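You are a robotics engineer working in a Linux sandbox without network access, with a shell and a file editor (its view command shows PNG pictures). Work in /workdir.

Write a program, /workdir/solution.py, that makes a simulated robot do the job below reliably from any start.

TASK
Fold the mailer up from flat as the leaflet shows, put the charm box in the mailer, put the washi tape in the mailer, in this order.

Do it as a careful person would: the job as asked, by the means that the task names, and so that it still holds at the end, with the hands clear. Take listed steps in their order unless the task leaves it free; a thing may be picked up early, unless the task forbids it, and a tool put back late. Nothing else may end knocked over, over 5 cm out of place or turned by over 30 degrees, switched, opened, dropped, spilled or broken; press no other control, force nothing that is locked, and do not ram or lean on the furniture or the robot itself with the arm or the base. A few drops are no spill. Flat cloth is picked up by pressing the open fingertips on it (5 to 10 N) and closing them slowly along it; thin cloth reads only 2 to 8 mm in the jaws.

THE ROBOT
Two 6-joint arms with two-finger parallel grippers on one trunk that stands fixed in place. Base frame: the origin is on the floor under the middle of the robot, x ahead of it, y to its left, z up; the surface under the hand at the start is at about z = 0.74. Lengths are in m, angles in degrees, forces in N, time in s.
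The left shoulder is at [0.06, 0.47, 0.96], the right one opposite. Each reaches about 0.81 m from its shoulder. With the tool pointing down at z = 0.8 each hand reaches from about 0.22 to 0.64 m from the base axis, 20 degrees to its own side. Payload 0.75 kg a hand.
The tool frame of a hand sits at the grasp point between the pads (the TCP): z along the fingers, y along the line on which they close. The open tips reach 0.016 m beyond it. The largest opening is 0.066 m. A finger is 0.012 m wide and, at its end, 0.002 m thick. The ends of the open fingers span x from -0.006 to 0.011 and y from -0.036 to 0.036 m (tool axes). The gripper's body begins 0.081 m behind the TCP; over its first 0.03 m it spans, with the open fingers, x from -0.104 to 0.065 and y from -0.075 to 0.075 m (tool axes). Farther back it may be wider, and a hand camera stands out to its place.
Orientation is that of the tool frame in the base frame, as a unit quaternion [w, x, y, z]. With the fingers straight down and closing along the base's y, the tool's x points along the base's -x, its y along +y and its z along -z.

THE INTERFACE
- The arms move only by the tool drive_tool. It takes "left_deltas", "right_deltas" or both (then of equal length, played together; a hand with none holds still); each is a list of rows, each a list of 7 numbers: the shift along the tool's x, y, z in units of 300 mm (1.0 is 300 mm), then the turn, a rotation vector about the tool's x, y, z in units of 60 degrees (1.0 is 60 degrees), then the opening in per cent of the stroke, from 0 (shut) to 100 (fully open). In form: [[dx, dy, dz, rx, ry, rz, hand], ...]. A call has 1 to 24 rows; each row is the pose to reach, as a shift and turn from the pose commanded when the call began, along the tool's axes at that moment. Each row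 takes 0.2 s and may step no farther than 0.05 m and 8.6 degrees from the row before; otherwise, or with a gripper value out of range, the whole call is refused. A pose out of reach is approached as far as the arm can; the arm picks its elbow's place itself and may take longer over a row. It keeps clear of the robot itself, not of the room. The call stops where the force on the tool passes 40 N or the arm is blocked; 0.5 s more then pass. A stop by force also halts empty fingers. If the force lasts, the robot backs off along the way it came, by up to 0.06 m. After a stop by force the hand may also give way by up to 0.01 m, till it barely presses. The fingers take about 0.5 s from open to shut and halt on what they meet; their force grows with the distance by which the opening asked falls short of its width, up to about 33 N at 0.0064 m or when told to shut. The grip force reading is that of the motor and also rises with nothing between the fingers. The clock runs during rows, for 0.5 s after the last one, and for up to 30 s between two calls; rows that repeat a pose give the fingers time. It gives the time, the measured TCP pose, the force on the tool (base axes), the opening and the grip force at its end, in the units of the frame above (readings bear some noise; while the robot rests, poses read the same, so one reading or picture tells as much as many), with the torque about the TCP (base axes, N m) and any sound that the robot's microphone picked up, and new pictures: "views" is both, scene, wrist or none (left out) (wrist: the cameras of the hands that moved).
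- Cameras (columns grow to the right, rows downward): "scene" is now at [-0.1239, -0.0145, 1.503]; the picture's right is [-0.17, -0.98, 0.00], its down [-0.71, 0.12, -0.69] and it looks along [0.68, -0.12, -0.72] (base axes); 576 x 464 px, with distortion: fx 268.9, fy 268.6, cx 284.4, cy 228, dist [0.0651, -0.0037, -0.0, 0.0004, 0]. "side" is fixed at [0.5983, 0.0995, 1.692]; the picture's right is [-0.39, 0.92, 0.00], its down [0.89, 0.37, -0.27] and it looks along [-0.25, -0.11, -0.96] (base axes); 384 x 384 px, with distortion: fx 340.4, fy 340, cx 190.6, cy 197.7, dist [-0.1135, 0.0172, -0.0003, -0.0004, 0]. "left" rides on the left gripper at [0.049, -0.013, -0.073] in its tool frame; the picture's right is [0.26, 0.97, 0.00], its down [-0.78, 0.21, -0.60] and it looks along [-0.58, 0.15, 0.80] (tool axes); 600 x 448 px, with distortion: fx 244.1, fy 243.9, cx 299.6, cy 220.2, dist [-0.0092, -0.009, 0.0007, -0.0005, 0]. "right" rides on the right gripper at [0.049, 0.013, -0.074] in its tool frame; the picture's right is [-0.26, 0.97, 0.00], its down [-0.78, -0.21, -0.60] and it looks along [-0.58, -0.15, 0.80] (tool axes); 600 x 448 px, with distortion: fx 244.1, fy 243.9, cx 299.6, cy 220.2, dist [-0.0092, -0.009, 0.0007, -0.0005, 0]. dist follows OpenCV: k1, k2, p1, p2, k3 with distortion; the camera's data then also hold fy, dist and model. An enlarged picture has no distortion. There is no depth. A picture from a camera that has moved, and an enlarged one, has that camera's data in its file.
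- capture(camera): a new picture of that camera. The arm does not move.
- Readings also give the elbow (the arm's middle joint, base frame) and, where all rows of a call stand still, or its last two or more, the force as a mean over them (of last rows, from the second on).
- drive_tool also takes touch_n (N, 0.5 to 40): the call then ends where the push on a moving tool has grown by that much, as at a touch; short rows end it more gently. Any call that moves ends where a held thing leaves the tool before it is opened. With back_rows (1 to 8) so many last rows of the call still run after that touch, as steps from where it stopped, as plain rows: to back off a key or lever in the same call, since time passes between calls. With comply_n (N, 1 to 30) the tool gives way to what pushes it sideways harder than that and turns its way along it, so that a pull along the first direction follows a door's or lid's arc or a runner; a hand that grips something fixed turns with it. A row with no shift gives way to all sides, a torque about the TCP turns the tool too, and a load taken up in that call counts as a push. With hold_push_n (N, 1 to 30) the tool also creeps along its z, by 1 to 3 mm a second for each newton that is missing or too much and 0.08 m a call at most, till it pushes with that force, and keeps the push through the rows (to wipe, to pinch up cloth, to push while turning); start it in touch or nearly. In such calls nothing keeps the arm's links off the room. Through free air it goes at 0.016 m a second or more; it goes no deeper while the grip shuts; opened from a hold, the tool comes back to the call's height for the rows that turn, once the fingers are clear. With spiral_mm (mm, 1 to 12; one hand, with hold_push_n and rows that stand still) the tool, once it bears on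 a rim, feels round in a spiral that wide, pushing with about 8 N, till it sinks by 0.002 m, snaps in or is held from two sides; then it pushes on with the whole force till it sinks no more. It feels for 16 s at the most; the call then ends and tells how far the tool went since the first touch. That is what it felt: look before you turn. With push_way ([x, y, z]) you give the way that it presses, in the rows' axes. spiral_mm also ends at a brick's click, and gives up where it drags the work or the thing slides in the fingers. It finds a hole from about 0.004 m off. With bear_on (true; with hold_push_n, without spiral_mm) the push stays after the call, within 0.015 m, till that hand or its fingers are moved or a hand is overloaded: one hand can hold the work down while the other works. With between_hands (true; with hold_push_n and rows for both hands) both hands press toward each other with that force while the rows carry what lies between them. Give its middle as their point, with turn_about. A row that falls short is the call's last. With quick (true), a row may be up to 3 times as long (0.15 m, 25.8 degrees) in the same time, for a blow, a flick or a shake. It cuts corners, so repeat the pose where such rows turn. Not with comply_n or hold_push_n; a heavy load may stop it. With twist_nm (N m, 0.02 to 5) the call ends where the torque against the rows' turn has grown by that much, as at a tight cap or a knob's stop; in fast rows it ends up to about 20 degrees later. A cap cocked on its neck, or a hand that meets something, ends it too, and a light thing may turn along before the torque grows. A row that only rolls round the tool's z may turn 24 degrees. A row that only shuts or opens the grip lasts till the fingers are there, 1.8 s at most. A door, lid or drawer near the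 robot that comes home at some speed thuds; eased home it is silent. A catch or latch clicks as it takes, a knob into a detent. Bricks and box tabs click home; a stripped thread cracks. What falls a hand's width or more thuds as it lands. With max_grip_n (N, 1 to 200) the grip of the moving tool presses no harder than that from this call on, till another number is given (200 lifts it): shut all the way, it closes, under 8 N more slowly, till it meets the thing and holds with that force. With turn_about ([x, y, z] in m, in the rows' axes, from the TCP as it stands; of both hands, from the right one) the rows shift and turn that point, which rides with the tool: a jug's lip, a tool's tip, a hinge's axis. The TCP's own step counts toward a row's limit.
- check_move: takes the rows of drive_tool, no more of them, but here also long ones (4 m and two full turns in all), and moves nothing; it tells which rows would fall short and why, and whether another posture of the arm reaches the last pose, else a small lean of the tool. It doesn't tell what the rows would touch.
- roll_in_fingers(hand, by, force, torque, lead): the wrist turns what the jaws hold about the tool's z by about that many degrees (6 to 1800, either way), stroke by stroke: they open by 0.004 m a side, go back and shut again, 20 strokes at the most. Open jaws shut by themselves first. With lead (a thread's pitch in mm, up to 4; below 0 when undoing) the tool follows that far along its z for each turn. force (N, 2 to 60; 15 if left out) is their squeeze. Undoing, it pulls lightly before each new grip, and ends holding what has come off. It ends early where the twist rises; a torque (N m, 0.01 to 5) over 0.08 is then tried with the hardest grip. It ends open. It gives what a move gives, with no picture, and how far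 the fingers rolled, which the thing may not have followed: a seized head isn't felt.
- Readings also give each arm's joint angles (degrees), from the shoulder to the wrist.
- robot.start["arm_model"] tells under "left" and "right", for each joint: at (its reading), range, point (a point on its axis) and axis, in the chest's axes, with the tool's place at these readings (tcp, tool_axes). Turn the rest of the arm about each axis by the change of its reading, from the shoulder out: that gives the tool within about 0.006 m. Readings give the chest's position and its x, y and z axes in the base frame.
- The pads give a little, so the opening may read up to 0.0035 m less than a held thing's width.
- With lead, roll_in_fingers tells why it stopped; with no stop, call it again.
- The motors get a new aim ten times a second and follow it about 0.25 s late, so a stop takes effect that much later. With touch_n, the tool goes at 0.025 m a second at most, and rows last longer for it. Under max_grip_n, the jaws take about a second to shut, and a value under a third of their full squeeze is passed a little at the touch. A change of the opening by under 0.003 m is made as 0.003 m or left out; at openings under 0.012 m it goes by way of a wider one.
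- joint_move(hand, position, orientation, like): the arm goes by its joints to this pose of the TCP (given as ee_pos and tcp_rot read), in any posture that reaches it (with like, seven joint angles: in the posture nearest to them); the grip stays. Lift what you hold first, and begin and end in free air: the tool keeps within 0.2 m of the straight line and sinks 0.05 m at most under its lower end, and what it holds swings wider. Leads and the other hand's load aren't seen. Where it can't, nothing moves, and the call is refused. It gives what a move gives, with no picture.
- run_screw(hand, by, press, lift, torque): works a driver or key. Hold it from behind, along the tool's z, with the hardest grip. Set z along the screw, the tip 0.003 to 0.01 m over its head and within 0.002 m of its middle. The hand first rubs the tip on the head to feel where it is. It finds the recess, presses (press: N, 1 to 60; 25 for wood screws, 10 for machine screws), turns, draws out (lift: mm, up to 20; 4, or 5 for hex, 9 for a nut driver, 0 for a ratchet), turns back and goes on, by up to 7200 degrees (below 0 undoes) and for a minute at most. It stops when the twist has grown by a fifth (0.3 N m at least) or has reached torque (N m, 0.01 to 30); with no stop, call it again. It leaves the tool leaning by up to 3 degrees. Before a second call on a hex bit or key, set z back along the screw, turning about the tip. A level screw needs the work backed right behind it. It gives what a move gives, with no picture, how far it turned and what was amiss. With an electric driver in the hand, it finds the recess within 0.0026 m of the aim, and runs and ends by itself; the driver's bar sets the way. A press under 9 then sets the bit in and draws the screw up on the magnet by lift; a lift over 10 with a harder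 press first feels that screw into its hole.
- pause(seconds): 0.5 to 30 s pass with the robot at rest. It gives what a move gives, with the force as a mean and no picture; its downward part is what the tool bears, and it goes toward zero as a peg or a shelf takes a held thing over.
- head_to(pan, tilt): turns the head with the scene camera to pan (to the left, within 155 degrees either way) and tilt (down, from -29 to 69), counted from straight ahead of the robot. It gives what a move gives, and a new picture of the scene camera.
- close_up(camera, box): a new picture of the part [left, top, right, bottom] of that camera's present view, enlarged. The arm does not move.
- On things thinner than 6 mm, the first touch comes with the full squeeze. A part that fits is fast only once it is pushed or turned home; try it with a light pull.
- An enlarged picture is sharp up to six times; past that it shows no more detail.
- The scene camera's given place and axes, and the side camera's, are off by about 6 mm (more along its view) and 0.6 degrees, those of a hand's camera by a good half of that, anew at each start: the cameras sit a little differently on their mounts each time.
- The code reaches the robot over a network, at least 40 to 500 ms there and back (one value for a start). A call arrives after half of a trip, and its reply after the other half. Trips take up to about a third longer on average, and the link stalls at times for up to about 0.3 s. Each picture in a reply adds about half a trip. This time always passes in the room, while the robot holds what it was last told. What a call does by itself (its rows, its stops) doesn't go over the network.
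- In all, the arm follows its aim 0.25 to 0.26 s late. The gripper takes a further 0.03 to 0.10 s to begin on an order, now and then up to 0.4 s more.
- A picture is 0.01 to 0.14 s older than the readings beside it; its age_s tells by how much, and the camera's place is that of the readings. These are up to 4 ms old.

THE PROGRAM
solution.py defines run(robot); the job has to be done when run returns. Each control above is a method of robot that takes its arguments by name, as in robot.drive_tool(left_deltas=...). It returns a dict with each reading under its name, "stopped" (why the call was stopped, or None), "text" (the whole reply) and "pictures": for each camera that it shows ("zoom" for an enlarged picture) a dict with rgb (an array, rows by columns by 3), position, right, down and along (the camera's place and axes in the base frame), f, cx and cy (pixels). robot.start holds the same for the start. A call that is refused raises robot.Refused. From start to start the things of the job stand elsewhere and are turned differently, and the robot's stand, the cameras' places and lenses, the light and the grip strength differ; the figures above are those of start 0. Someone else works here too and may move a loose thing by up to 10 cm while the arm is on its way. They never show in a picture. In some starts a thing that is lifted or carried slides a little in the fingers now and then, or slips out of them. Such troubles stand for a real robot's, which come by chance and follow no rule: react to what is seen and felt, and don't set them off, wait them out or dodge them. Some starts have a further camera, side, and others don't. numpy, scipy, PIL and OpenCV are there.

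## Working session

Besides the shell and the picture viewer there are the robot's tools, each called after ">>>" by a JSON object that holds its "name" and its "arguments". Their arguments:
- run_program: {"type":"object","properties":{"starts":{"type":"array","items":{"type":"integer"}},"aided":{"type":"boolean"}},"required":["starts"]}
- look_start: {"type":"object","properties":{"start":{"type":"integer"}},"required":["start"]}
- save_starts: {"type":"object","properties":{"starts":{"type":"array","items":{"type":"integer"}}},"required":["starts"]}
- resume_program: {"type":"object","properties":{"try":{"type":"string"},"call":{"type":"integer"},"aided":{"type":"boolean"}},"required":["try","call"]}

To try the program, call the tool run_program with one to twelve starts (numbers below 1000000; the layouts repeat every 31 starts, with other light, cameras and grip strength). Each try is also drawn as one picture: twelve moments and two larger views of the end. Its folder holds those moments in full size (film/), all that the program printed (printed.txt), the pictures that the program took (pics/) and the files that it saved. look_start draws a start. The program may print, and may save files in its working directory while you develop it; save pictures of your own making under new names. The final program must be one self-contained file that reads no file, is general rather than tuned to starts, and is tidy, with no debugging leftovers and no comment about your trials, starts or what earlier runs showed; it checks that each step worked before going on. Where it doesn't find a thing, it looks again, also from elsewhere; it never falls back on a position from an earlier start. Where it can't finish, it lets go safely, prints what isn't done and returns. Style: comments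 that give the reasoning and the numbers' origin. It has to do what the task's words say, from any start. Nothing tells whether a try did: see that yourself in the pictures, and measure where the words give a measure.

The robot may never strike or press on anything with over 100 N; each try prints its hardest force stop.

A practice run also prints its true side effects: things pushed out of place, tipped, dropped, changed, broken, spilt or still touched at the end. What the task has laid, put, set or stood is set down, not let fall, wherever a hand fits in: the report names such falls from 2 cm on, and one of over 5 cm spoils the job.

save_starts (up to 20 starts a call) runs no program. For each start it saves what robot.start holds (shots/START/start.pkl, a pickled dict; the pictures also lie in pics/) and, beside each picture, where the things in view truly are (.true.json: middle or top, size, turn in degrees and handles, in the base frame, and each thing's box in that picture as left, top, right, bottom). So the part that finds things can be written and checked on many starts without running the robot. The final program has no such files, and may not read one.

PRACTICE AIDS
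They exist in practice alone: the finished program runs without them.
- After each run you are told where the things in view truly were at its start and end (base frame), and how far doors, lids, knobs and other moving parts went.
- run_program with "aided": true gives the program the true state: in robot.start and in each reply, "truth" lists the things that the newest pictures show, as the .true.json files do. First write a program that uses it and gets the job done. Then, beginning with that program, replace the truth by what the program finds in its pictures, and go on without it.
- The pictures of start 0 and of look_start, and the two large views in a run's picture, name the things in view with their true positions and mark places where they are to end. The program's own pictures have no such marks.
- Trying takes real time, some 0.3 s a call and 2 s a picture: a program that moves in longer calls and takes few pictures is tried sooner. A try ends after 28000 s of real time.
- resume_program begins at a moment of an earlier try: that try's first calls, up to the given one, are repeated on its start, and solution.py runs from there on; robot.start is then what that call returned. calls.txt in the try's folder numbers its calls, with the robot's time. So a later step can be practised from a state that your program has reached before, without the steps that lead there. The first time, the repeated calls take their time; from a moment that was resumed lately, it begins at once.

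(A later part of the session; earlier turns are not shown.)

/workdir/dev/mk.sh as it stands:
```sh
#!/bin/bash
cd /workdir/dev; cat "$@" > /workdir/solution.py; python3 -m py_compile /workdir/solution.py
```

View /workdir/pics/m1.png

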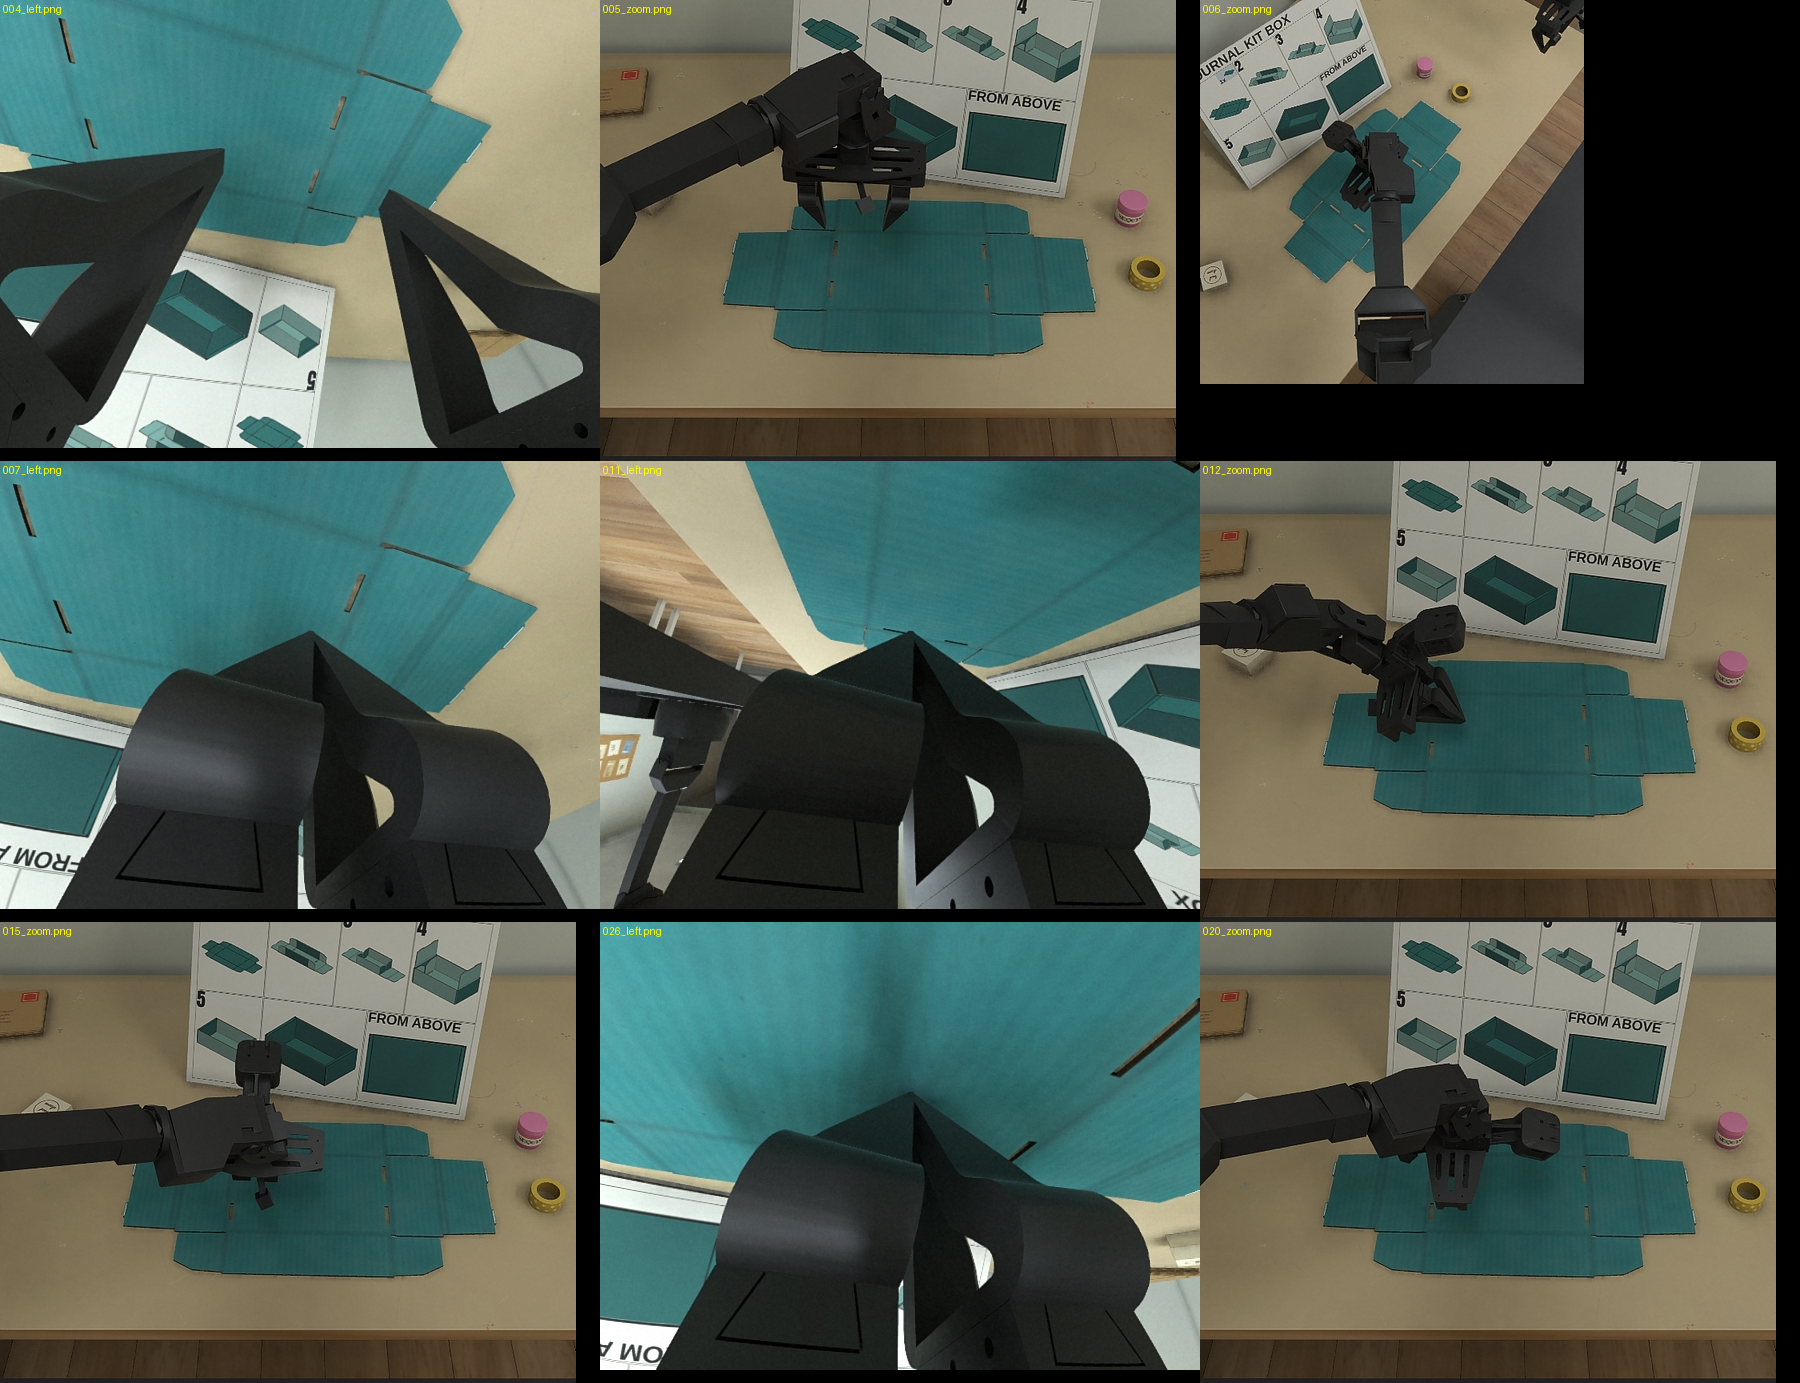

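```bash
cd /workdir; cat > dev/dims.py <<'E'
import json,glob,pickle,numpy as np,collections
D=collections.defaultdict(list)
for i in range(20):
    T={}
    for f in glob.glob(f'shots/{i}/pics/*.true.json'):
        for t in json.load(open(f))['things']: T[t['name']]=t
    c=np.array(T['mailer']['centre'])
    a=np.array(T['mailer right inner wall']['centre'])-c
    if 'mailer left inner wall' in T: a=np.array(T['mailer right inner wall']['centre'])-np.array(T['mailer left inner wall']['centre'])
    a[2]=0;u=a/np.linalg.norm(a); v=np.cross([0,0,1],u)
    for n,t in T.items():
        for k in('centre','pivot'):
            if k in t and 'mailer ' in n: D[n,k].append([(np.array(t[k])-c)@u,(np.array(t[k])-c)@v])
    print(i,[n for n in T if 'mailer' not in n], T.get('leaflet'))
for k in sorted(D): print(k,len(D[k]),np.round(np.abs(D[k]).mean(0),4),np.round(np.abs(D[k]).std(0),4))
E
python3 dev/dims.py
cat > dev/rect.py <<'E'
import json,numpy as np,cv2,sys
def load(f):
    c=json.load(open(f+'.json')); c['rgb']=cv2.imread(f+'.png')[:,:,::-1].copy(); return c
def proj(c,P):
    d=np.asarray(P,float)-np.array(c['position']); z=d@np.array(c['along']); x=d@np.array(c['right'])/z; y=d@np.array(c['down'])/z
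    if c.get('dist') is not None:
        k1,k2,p1,p2,k3=c['dist']; r=x*x+y*y; k=1+k1*r+k2*r*r+k3*r**3
        x,y=x*k+2*p1*x*y+p2*(r+2*x*x),y*k+p1*(r+2*y*y)+2*p2*x*y
    return np.stack([c['cx']+c['f']*x,c['cy']+c.get('fy',c['f'])*y],-1)
if __name__=='__main__':
    c=load('/workdir/runs/002_start2/pics/008_zoom')
    s=0.0003
    U,V=np.meshgrid(np.arange(-.27,.27,s),np.arange(.15,-.15,-s))
    a=np.radians(-91.4); u=np.array([np.cos(a),np.sin(a),0]); v=np.cross([0,0,1],u)
    P=np.array([.482,-.019,.743])+U[...,None]*u+V[...,None]*v
    m=proj(c,P).astype(np.float32)
    im=cv2.remap(c['rgb'],m[...,0],m[...,1],cv2.INTER_CUBIC)
    im=np.clip(im*2.0,0,255).astype(np.uint8)
    cv2.imwrite('/workdir/pics/m1.png',im[:,:,::-1])
E
python3 dev/rect.py
```

```text
0 ['charm box', 'washi tape', 'sequin pot'] None
1 ['charm box', 'washi tape'] None
2 ['charm box', 'washi tape', 'sequin pot'] None
3 ['charm box', 'washi tape', 'sequin pot'] None
4 ['charm box', 'washi tape', 'sequin pot'] None
5 ['charm box', 'washi tape'] None
6 ['charm box', 'washi tape'] None
7 ['charm box', 'washi tape'] None
8 ['charm box', 'washi tape', 'sequin pot'] None
9 ['charm box', 'washi tape', 'sequin pot'] None
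10 ['charm box', 'washi tape', 'sequin pot'] None
11 ['charm box', 'washi tape', 'sequin pot'] None
12 ['charm box', 'washi tape', 'leaflet'] {'name': 'leaflet', 'centre': [0.744, 0.072, 0.873], 'size': [0.42, 0.193, 0.265], 'yaw': -83.0, 'tilt': 0, 'foot_top_z': [0.74, 1.005], 'box': [45, 237, 303, 455]}
13 ['charm box', 'washi tape'] None
14 ['charm box', 'washi tape', 'sequin pot'] None
15 ['charm box', 'washi tape', 'sequin pot'] None
16 ['charm box', 'washi tape', 'sequin pot'] None
17 ['charm box', 'washi tape'] None
18 ['charm box', 'washi tape', 'sequin pot'] None
19 ['charm box', 'washi tape'] None
('mailer back wall', 'centre') 19 [0.0004 0.0981] [0.0002 0.0005]
('mailer back wall', 'pivot') 19 [0.0004 0.0665] [0.0003 0.0005]
('mailer front wall', 'centre') 18 [0.0004 0.0981] [0.0002 0.0004]
('mailer front wall', 'pivot') 18 [0.0004 0.0667] [0.0002 0.0004]
('mailer left back ear', 'centre') 11 [0.1348 0.0966] [0.0004 0.0005]
('mailer left back ear', 'pivot') 11 [0.1049 0.0987] [0.0005 0.0004]
('mailer left front ear', 'centre') 20 [0.135  0.0967] [0.0005 0.0004]
('mailer left front ear', 'pivot') 20 [0.1049 0.0987] [0.0006 0.0005]
('mailer left inner wall', 'centre') 19 [2.093e-01 2.000e-04] [0.0003 0.0002]
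('mailer left inner wall', 'pivot') 19 [0.1781 0.0004] [0.0004 0.0003]
('mailer left outer wall', 'centre') 19 [0.14   0.0005] [0.0004 0.0003]
('mailer left outer wall', 'pivot') 19 [0.1084 0.0004] [0.0005 0.0003]
('mailer left wall top', 'centre') 19 [0.1748 0.0004] [0.0004 0.0003]
('mailer left wall top', 'pivot') 19 [0.1714 0.0004] [0.0004 0.0002]
('mailer right back ear', 'centre') 19 [0.1347 0.0966] [0.0004 0.0004]
('mailer right back ear', 'pivot') 19 [0.1047 0.0987] [0.0003 0.0005]
('mailer right front ear', 'centre') 20 [0.1347 0.0968] [0.0004 0.0004]
('mailer right front ear', 'pivot') 20 [0.1047 0.0988] [0.0004 0.0003]
('mailer right inner wall', 'centre') 20 [2.09e-01 2.00e-04] [0.0004 0.0002]
('mailer right inner wall', 'pivot') 20 [0.178  0.0005] [0.0004 0.0003]
('mailer right outer wall', 'centre') 20 [0.1399 0.0003] [0.0005 0.0002]
('mailer right outer wall', 'pivot') 20 [0.1082 0.0004] [0.0003 0.0003]
('mailer right wall top', 'centre') 20 [0.1747 0.0003] [0.0004 0.0003]
('mailer right wall top', 'pivot') 20 [0.1712 0.0003] [0.0004 0.0002]
```

View /workdir/pics/m1.png

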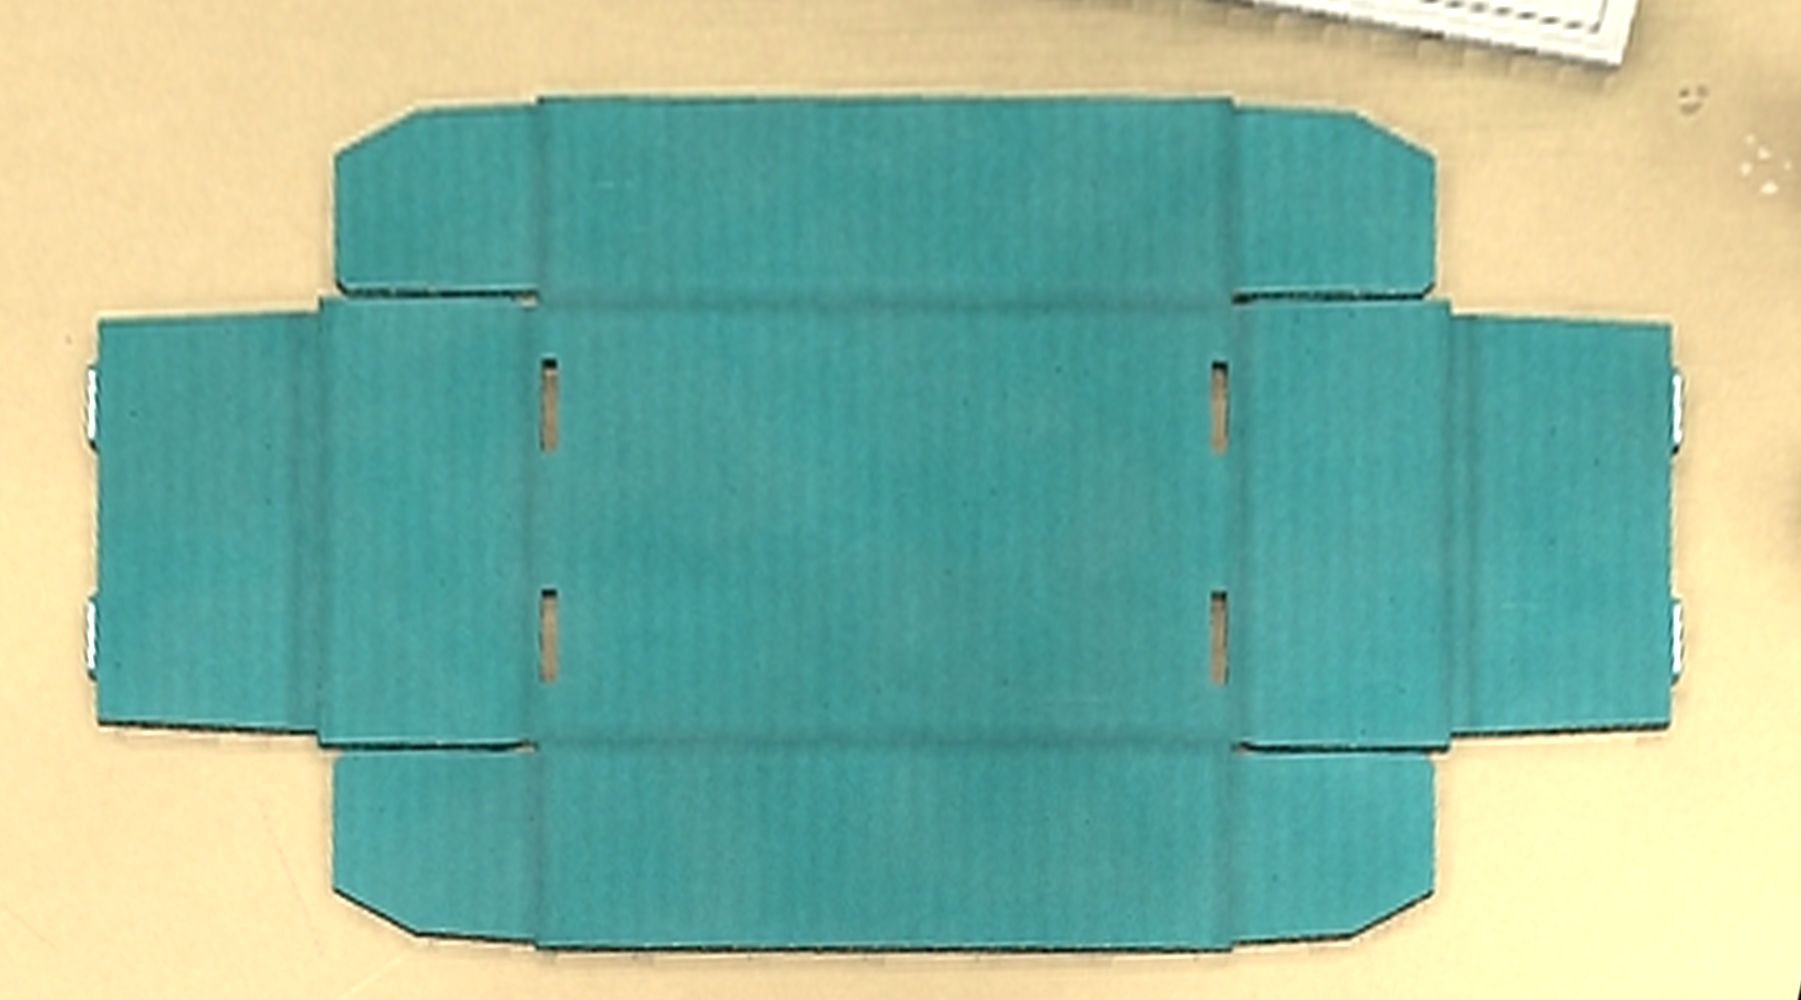

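```bash
cd /workdir; cat > dev/pnp.py <<'E'
import json,numpy as np,cv2,sys,pickle
from scipy.optimize import least_squares
from scipy.spatial import cKDTree
from scipy.spatial.transform import Rotation as Rot
from rect import load,proj
np.set_printoptions(precision=4,suppress=True,linewidth=200)
Q=np.array([(0,.128),(.104,.128),(.105,.1265),(.1405,.124),(.165,.111),(.165,.072),(.163,.070),(.108,.0695),(.108,.067),(.1697,.067),(.1697,.0635),(.236,.061),(.236,0)])
OUT=np.vstack([Q,Q[::-1]*[1,-1],Q*[-1,-1],Q[::-1]*[-1,1]])
def dens(P,s=0.0003):
    o=[]
    for a,b in zip(P,np.roll(P,-1,0)):
        n=int(np.linalg.norm(b-a)/s)
        if n: o.append(a+(b-a)*np.arange(n)[:,None]/n)
    return np.vstack(o)
SL=np.array([(.0985,.021),(.103,.021),(.103,.049),(.0985,.049)])
PTS=np.vstack([dens(OUT)]+[dens(SL*[a,b]) for a in(1,-1) for b in(1,-1)])
TREE=cKDTree(PTS)
def rays(c,px):
    K=np.array([[c['f'],0,c['cx']],[0,c.get('fy',c['f']),c['cy']],[0,0,1]])
    n=cv2.undistortPoints(np.asarray(px,float).reshape(-1,1,2),K,np.array(c.get('dist',[0]*5),float)).reshape(-1,2)
    return np.c_[n,np.ones(len(n))]
def edges(c):
    im=cv2.GaussianBlur(c['rgb'].astype(np.float32),(0,0),0.8); r,g,b=im.transpose(2,0,1)
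    t=(g+b-2*r)/(r+g+b+20)
    teal=(t>0.15); tab=(t<-0.03)&(r+g+b>150)
    cs,_=cv2.findContours(teal.astype(np.uint8),cv2.RETR_LIST,cv2.CHAIN_APPROX_NONE)
    p=np.vstack([x[:,0] for x in cs if len(x)>20])
    near=cv2.dilate(tab.astype(np.uint8),np.ones((7,7)))>0
    return p[near[p[:,1],p[:,0]]]
def fit(c,ctr,yaw):
    e=edges(c); d=rays(c,e); R0=np.array([c['right'],c['down'],c['along']]).T; p0=np.array(c['position'])
    M=Rot.from_euler('z',yaw,degrees=True).as_matrix()
    def res(x):
        R=Rot.from_rotvec(x[3:]).as_matrix()@R0; p=p0+x[:3]; D=d@R.T
        t=(0.743-p[2])/np.minimum(D[:,2],-.02); P=(p+D*t[:,None]-ctr)@M
        return np.r_[TREE.query(P[:,:2])[0]/t*c['f'],x[:3]/.01,x[3:]/.05]
    x=np.zeros(6)
    for s in(20,8,3,1): x=least_squares(res,x,loss='cauchy',f_scale=s,x_scale=.01).x
    r=res(x)[:-6]
    return x,np.median(r),(r<2).sum()
if __name__=='__main__':
    L=pickle.load(open(sys.argv[1]+'/log.pkl','rb'))
    for tag,cmd,r in L:
        for k,c in r.get('pictures',{}).items():
            if k in('left','right'):
                x,m,n=fit(c,np.array([.482,-.019,.743]),-91.4)
                tcp=np.array(r[k+'_ee_pos']); R=Rot.from_rotvec(x[3:]).as_matrix()
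                t=c['position']+x[:3]+R@(tcp-c['position'])
                print(tag,k,tcp,r[k+'_joint angles'],'tcp err',np.round((t-tcp)*1000,1),'rot',np.round(np.degrees(x[3:]),1),round(m,2),n)
E
cd dev; python3 pnp.py ../runs/003_start2
```

```text
look left [0.45   0.0558 0.8899] [47.1, 52.7, 0.0, 38.2, -1.2, 90.7, 46.7] tcp err [-2.7 -9.3 -4.5] rot [ 0.6 -5.1 -0.8] 0.39 727
look left [0.4509 0.0547 0.8446] [47.1, 53.4, 0.0, 45.5, -1.1, 81.7, 47.1] tcp err [ -0.8 -10.3  -4.6] rot [ 0.4 -4.6 -1.2] 0.42 713
look left [0.4482 0.0553 0.8271] [40.5, 42.0, 0.0, 74.4, 24.2, 50.8, 27.0] tcp err [ -3.9 -10.7  -6.4] rot [ 1.2 -4.5 -1.8] 0.69 567
look left [0.4482 0.0541 0.8382] [35.7, 38.6, 0.0, 86.8, 56.7, 41.6, -94.3] tcp err [ 4.3 25.3 -1.5] rot [ 1.2  1.4 -2.3] 0.55 398
look left [0.4507 0.0607 0.8383] [54.0, 41.3, 0.0, 74.1, -28.1, 53.2, 68.1] tcp err [ -2.8 -17.9   1.5] rot [-0.5 -4.5 -3.3] 0.57 776
look left [0.4474 0.057  0.8301] [44.5, 70.5, 0.0, 15.4, 6.9, 104.5, 45.9] tcp err [  7.4 -18.2  13.4] rot [-2.1 -7.5 -0.4] 0.37 715
look left [0.4519 0.061  0.8263] [50.6, 46.6, 0.0, 63.5, -14.1, 63.5, -33.2] tcp err [ -5.5 -15.2  -2. ] rot [-0.2 -3.9 -2.4] 0.35 748
look left [0.45   0.0617 0.8279] [50.8, 46.2, 0.0, 63.9, -14.3, 63.6, 55.9] tcp err [ -1.2 -14.1  -0.9] rot [ 0.  -4.8 -2.5] 0.54 674
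look left [0.491  0.0285 0.7866] [49.7, 63.1, 0.0, 39.1, -13.4, 70.1, 53.0] tcp err [ -3.1 -14.1   1.7] rot [-0.  -4.2 -2.4] 0.77 441
touch left [0.5013 0.0263 0.7596] [49.1, 68.9, 0.0, 32.6, -13.2, 70.4, 52.3] tcp err [ -3.5 -10.4  -0.4] rot [ 0.1 -4.8 -2.2] 0.58 303
```

```bash
cd /workdir/dev; cat > kin.py <<'E'
import numpy as np, time, pickle, cv2
from scipy.spatial.transform import Rotation as Rot
np.set_printoptions(precision=4,suppress=True,linewidth=200)
def q2R(q): return Rot.from_quat([q[1],q[2],q[3],q[0]]).as_matrix()
def R2q(R):
    x,y,z,w=Rot.from_matrix(R).as_quat(); return [float(w),float(x),float(y),float(z)]
def rv(R): return cv2.Rodrigues(np.ascontiguousarray(R))[0].ravel()
def ex(v): return cv2.Rodrigues(np.asarray(v,float))[0]
def unit(v):
    v=np.asarray(v,float); return v/np.linalg.norm(v)
def frame(z,y):
    z=unit(z); y=np.asarray(y,float); y=unit(y-z*(y@z)); return np.column_stack([np.cross(y,z),y,z])
def Rz(a): c,s=np.cos(a),np.sin(a); return np.array([[c,-s,0],[s,c,0],[0,0,1]])
def Ry(a): c,s=np.cos(a),np.sin(a); return np.array([[c,0,s],[0,1,0],[-s,0,c]])
def Rx(a): c,s=np.cos(a),np.sin(a); return np.array([[1,0,0],[0,c,-s],[0,s,c]])
DOWN=frame([0,0,-1],[0,1,0])
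SG={'left':-1,'right':1}
L1,OFF,L2,L3=np.hypot(.06,.3),np.arctan2(.06,.3),.3,.1997
LO=np.radians([-175,-104,13,-175,-105,-175]); HI=np.radians([175,70,178,175,126,175])
def shoulder(h): return np.array([.06,-.47*SG[h],.96])
def chain(h,q):
    s=SG[h]; A=Rz(s*q[0]); B=A@Ry(q[1]); C=B@Ry(q[2]); D=C@Rz(s*q[3]); E=D@Ry(q[4]); F=E@Rz(s*q[5])
    o=shoulder(h); e=o+B@[.06,0,.3]; w=e+C[:,2]*L2; p=w+F[:,2]*L3
    return p,F,np.array([o,o,e,w,w,w]),np.array([s*A[:,2],B[:,1],C[:,1],s*D[:,2],E[:,1],s*F[:,2]])
def fk(h,q): return chain(h,q)[:2]
def jac(h,q):
    p,_,o,a=chain(h,q); return np.vstack([np.cross(a,p-o).T,a.T])
def ik(h,p,R,near=None):
    """returns q, margin (rad; <0 where out of range)"""
    s=SG[h]; d=p-L3*R[:,2]-shoulder(h); r=np.hypot(d[0],d[1]); D=np.linalg.norm(d)
    c=(D*D-L1*L1-L2*L2)/(2*L1*L2); bend=np.arccos(np.clip(c,-1,1))
    up=np.arctan2(r,d[2])-np.arctan2(L2*np.sin(bend),L1+L2*np.cos(bend))
    q=np.array([s*np.arctan2(d[1],d[0]),up-OFF,bend+OFF,0,0,0])
    W=(Rz(s*q[0])@Ry(q[1]+q[2])).T@R
    a=np.arctan2(W[1,2],W[0,2]); b=np.arccos(np.clip(W[2,2],-1,1)); g=np.arctan2(W[2,1],-W[2,0])
    wrap=lambda x:(x+np.pi)%(2*np.pi)-np.pi
    sols=[np.r_[q[:3],s*a,b,s*g],np.r_[q[:3],wrap(s*a+np.pi),-b,wrap(s*g+np.pi)]]
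    if near is None: q=sols[0]
    else:
        sols=[near+wrap(x-near) for x in sols]; q=min(sols,key=lambda x:np.abs(x-near).sum())
    return q,min((q-LO).min(),(HI-q).min(),1-c if c>1 else 9)
def jr(r,h): return np.radians(np.delete(r[h+'_joint angles'],2))
E
cat > rig0.py <<'E'
LOG=[]
class Rig:
    def __init__(s,robot):
        s.robot=robot; s.last=robot.start
        s.cmd={h:s.meas(h) for h in('left','right')}
        s.grip={h:float(np.clip(robot.start[h+'_finger_gap']/0.066*100,0,100)) for h in('left','right')}
        s.n=0
    def meas(s,h): return np.array(s.last[h+'_ee_pos'],float),q2R(s.last[h+'_tcp_rot'])
    def note(s,r,tag=''):
        s.n+=1
        if 'left_ee_pos' in r or 'right_ee_pos' in r: s.last={**s.last,**r}
        LOG.append((tag,{h:s.cmd[h] for h in s.cmd},r))
        return r
    def jm(s,h,p,R):
        r=s.robot.joint_move(hand=h,position=list(map(float,p)),orientation=R2q(R)); s.cmd[h]=(np.array(p,float),R); s.note(r,'jm'); return r
    def move(s,views='none',tag='',step=0.03,ang=7.0,hold=0,**kw):
        """left/right = list of (p,R,grip) waypoints"""
        paths={h:kw.pop(h) for h in('left','right') if h in kw}
        nw=len(next(iter(paths.values())))
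        rows={h:[] for h in paths}; prev={h:(*s.cmd[h],s.grip[h]) for h in paths}
        for i in range(nw):
            n=1; cur={}
            for h in paths:
                p,R,g=paths[h][i]
                cur[h]=(prev[h][0] if p is None else np.array(p,float),prev[h][1] if R is None else R,prev[h][2] if g is None else g)
                n=max(n,np.linalg.norm(cur[h][0]-prev[h][0])/step,np.degrees(np.linalg.norm(rv(prev[h][1].T@cur[h][1])))/ang)
            n=int(np.ceil(n-1e-9))
            for h in paths:
                (p0,R0,g0),(p1,R1,g1)=prev[h],cur[h]; w=rv(R0.T@R1)
                for k in range(1,n+1): rows[h].append((p0+(p1-p0)*k/n,R0@ex(w*k/n),g1))
            prev=cur
        for h in paths:
            rows[h]+= [rows[h][-1]]*hold
            q=jr(s.last,h)
            for p,R,g in rows[h]:
                q,m=ik(h,p,R,q)
                if m<0: print('UNREACHABLE',h,p,np.degrees(q)); break
        N=len(next(iter(rows.values())))
        for a in range(0,N,24):
            args={}
            for h in paths:
                p0,R0=s.cmd[h]
                args[h+'_deltas']=[[*map(float,R0.T@(p-p0)/0.3),*map(float,np.degrees(rv(R0.T@R))/60),float(g)] for p,R,g in rows[h][a:a+24]]
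            r=s.robot.drive_tool(views=views if a+24>=N else 'none',**args,**kw)
            for h in paths:
                p,R,g=rows[h][a:a+24][-1]; s.cmd[h]=(p,R); s.grip[h]=g
            s.note(r,tag)
            if r['stopped']:
                for h in paths: s.cmd[h]=s.meas(h)
                break
        for h in paths:
            p,R=s.meas(h)
            print(f"#{s.n} {tag} {h} t={r.get('t')} p={p} err(mm)={np.round((p-rows[h][-1][0])*1000,1)} rot={np.round(np.degrees(rv(R@rows[h][-1][1].T)),1)} F={r.get(h+'_force')} gap={r.get(h+'_finger_gap')} stop={r['stopped']}", r.get('sound',''))
        return r
def dump():
    pickle.dump(LOG,open('log.pkl','wb'))
E
cat > e2.py <<'E'
def run(robot):
    g=Rig(robot); LOG.append(('start',None,robot.start))
    T={t['name']:t for t in robot.start['truth']}
    c=np.array(T['mailer']['centre'])
    g.note(robot.head_to(pan=0,tilt=55))
    park={h:[0.33,-0.45*SG[h],1.0] for h in SG}
    for h in SG: g.jm(h,park[h],DOWN)
    g.note(robot.close_up(camera='scene',box=[170,140,400,324]),'zoom')
    rng=np.random.default_rng(1)
    for h in SG:
        s=-SG[h]; n=0
        while n<22:
            p=c+[rng.uniform(-.14,.03),s*rng.uniform(0,.2),0]; p[2]=rng.uniform(.83,.88)
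            R=ex([-s*rng.uniform(0,.8),-rng.uniform(-.3,.7),0])@Rz(rng.uniform(-1.7,1.7))@DOWN
            q=jr(g.last,h); p0,R0=g.cmd[h]; ok=True
            for k in np.linspace(0,1,10):
                q,m=ik(h,p0+(p-p0)*k,R0@ex(rv(R0.T@R)*k),q); ok&=m>0.05 and q[4]>.3
            cam=p+R@[.049,0,-.073]; al=R@[-.58,.15*s,.8]
            hit=cam+al*(.743-cam[2])/min(al[2],-.01)
            if not ok or np.linalg.norm((hit-c)/[1,1.6,1])>.13: continue
            n+=1
            g.move(**{h:[(p,R,100)]},views='wrist',tag='cal',step=.04,ang=8)
        g.jm(h,park[h],DOWN)
    dump()
E
./mk.sh kin.py rig0.py e2.py; python3 - <<'E'
import sys; sys.path.insert(0,'/workdir/dev')
from kin import *
for tag,cmd,r in pickle.load(open('/workdir/runs/003_start2/log.pkl','rb'))[:12]:
    if 'left_ee_pos' in r:
        for h in SG:
            p,R=fk(h,jr(r,h)); print(h,(p-r[h+'_ee_pos'])*1000,np.degrees(rv(R.T@q2R(r[h+'_tcp_rot']))),np.degrees(ik(h,p,R)[0]-jr(r,h)))
E
```

```text
left [0.6405 0.1775 0.6064] [ 0.0461  0.0658 -0.1147] [ 0. -0. -0.  0.  0.  0.]
right [-0.0507  0.3589  0.1751] [0.0209 0.0213 0.0784] [ 0.  0. -0. -0.  0.  0.]
left [ 0.2792  0.2107 -0.0028] [ 0.1231 -0.0235 -0.0253] [ 0. -0.  0. -0. -0.  0.]
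right [0.38   0.0114 0.2165] [0.0922 0.0636 0.0543] [ 0. -0.  0. -0.  0. -0.]
left [ 0.6584 -0.0552 -0.1224] [-0.0743  0.0115  0.0563] [ 0.  0.  0.  0. -0.  0.]
right [ 0.6635 -0.0247  0.4243] [ 0.0348 -0.0668 -0.0055] [ 0.  0.  0.  0. -0.  0.]
left [ 0.5169 -0.3418  0.0322] [-0.0803  0.044   0.0654] [ 0. -0.  0. -0. -0.  0.]
right [0.5674 0.0879 0.1264] [ 0.0169 -0.0513  0.1086] [ 0. -0.  0.  0.  0.  0.]
left [-0.2787 -0.0429 -0.2506] [ 0.0018 -0.1761 -0.132 ] [ 0. -0.  0. -0.  0.  0.]
right [0.2851 0.4238 0.2451] [ 0.1111 -0.0676  0.0795] [ 0.  0.  0. -0. -0.  0.]
left [ 0.4012  0.2024 -0.8035] [ 0.0432 -0.0935  0.0261] [-0. -0. -0. -0.  0.  0.]
right [0.6781 0.1207 0.4451] [ 0.1121 -0.0665  0.0795] [-0.  0.  0. -0. -0. -0.]
left [ 0.3534 -0.8008  0.0651] [ 0.0344 -0.062  -0.006 ] [ 0. -0.  0.  0. -0.  0.]
right [ 0.381   0.134  -0.0519] [-0.0198 -0.1649  0.0776] [ 0.  0.  0. -0. -0.  0.]
```

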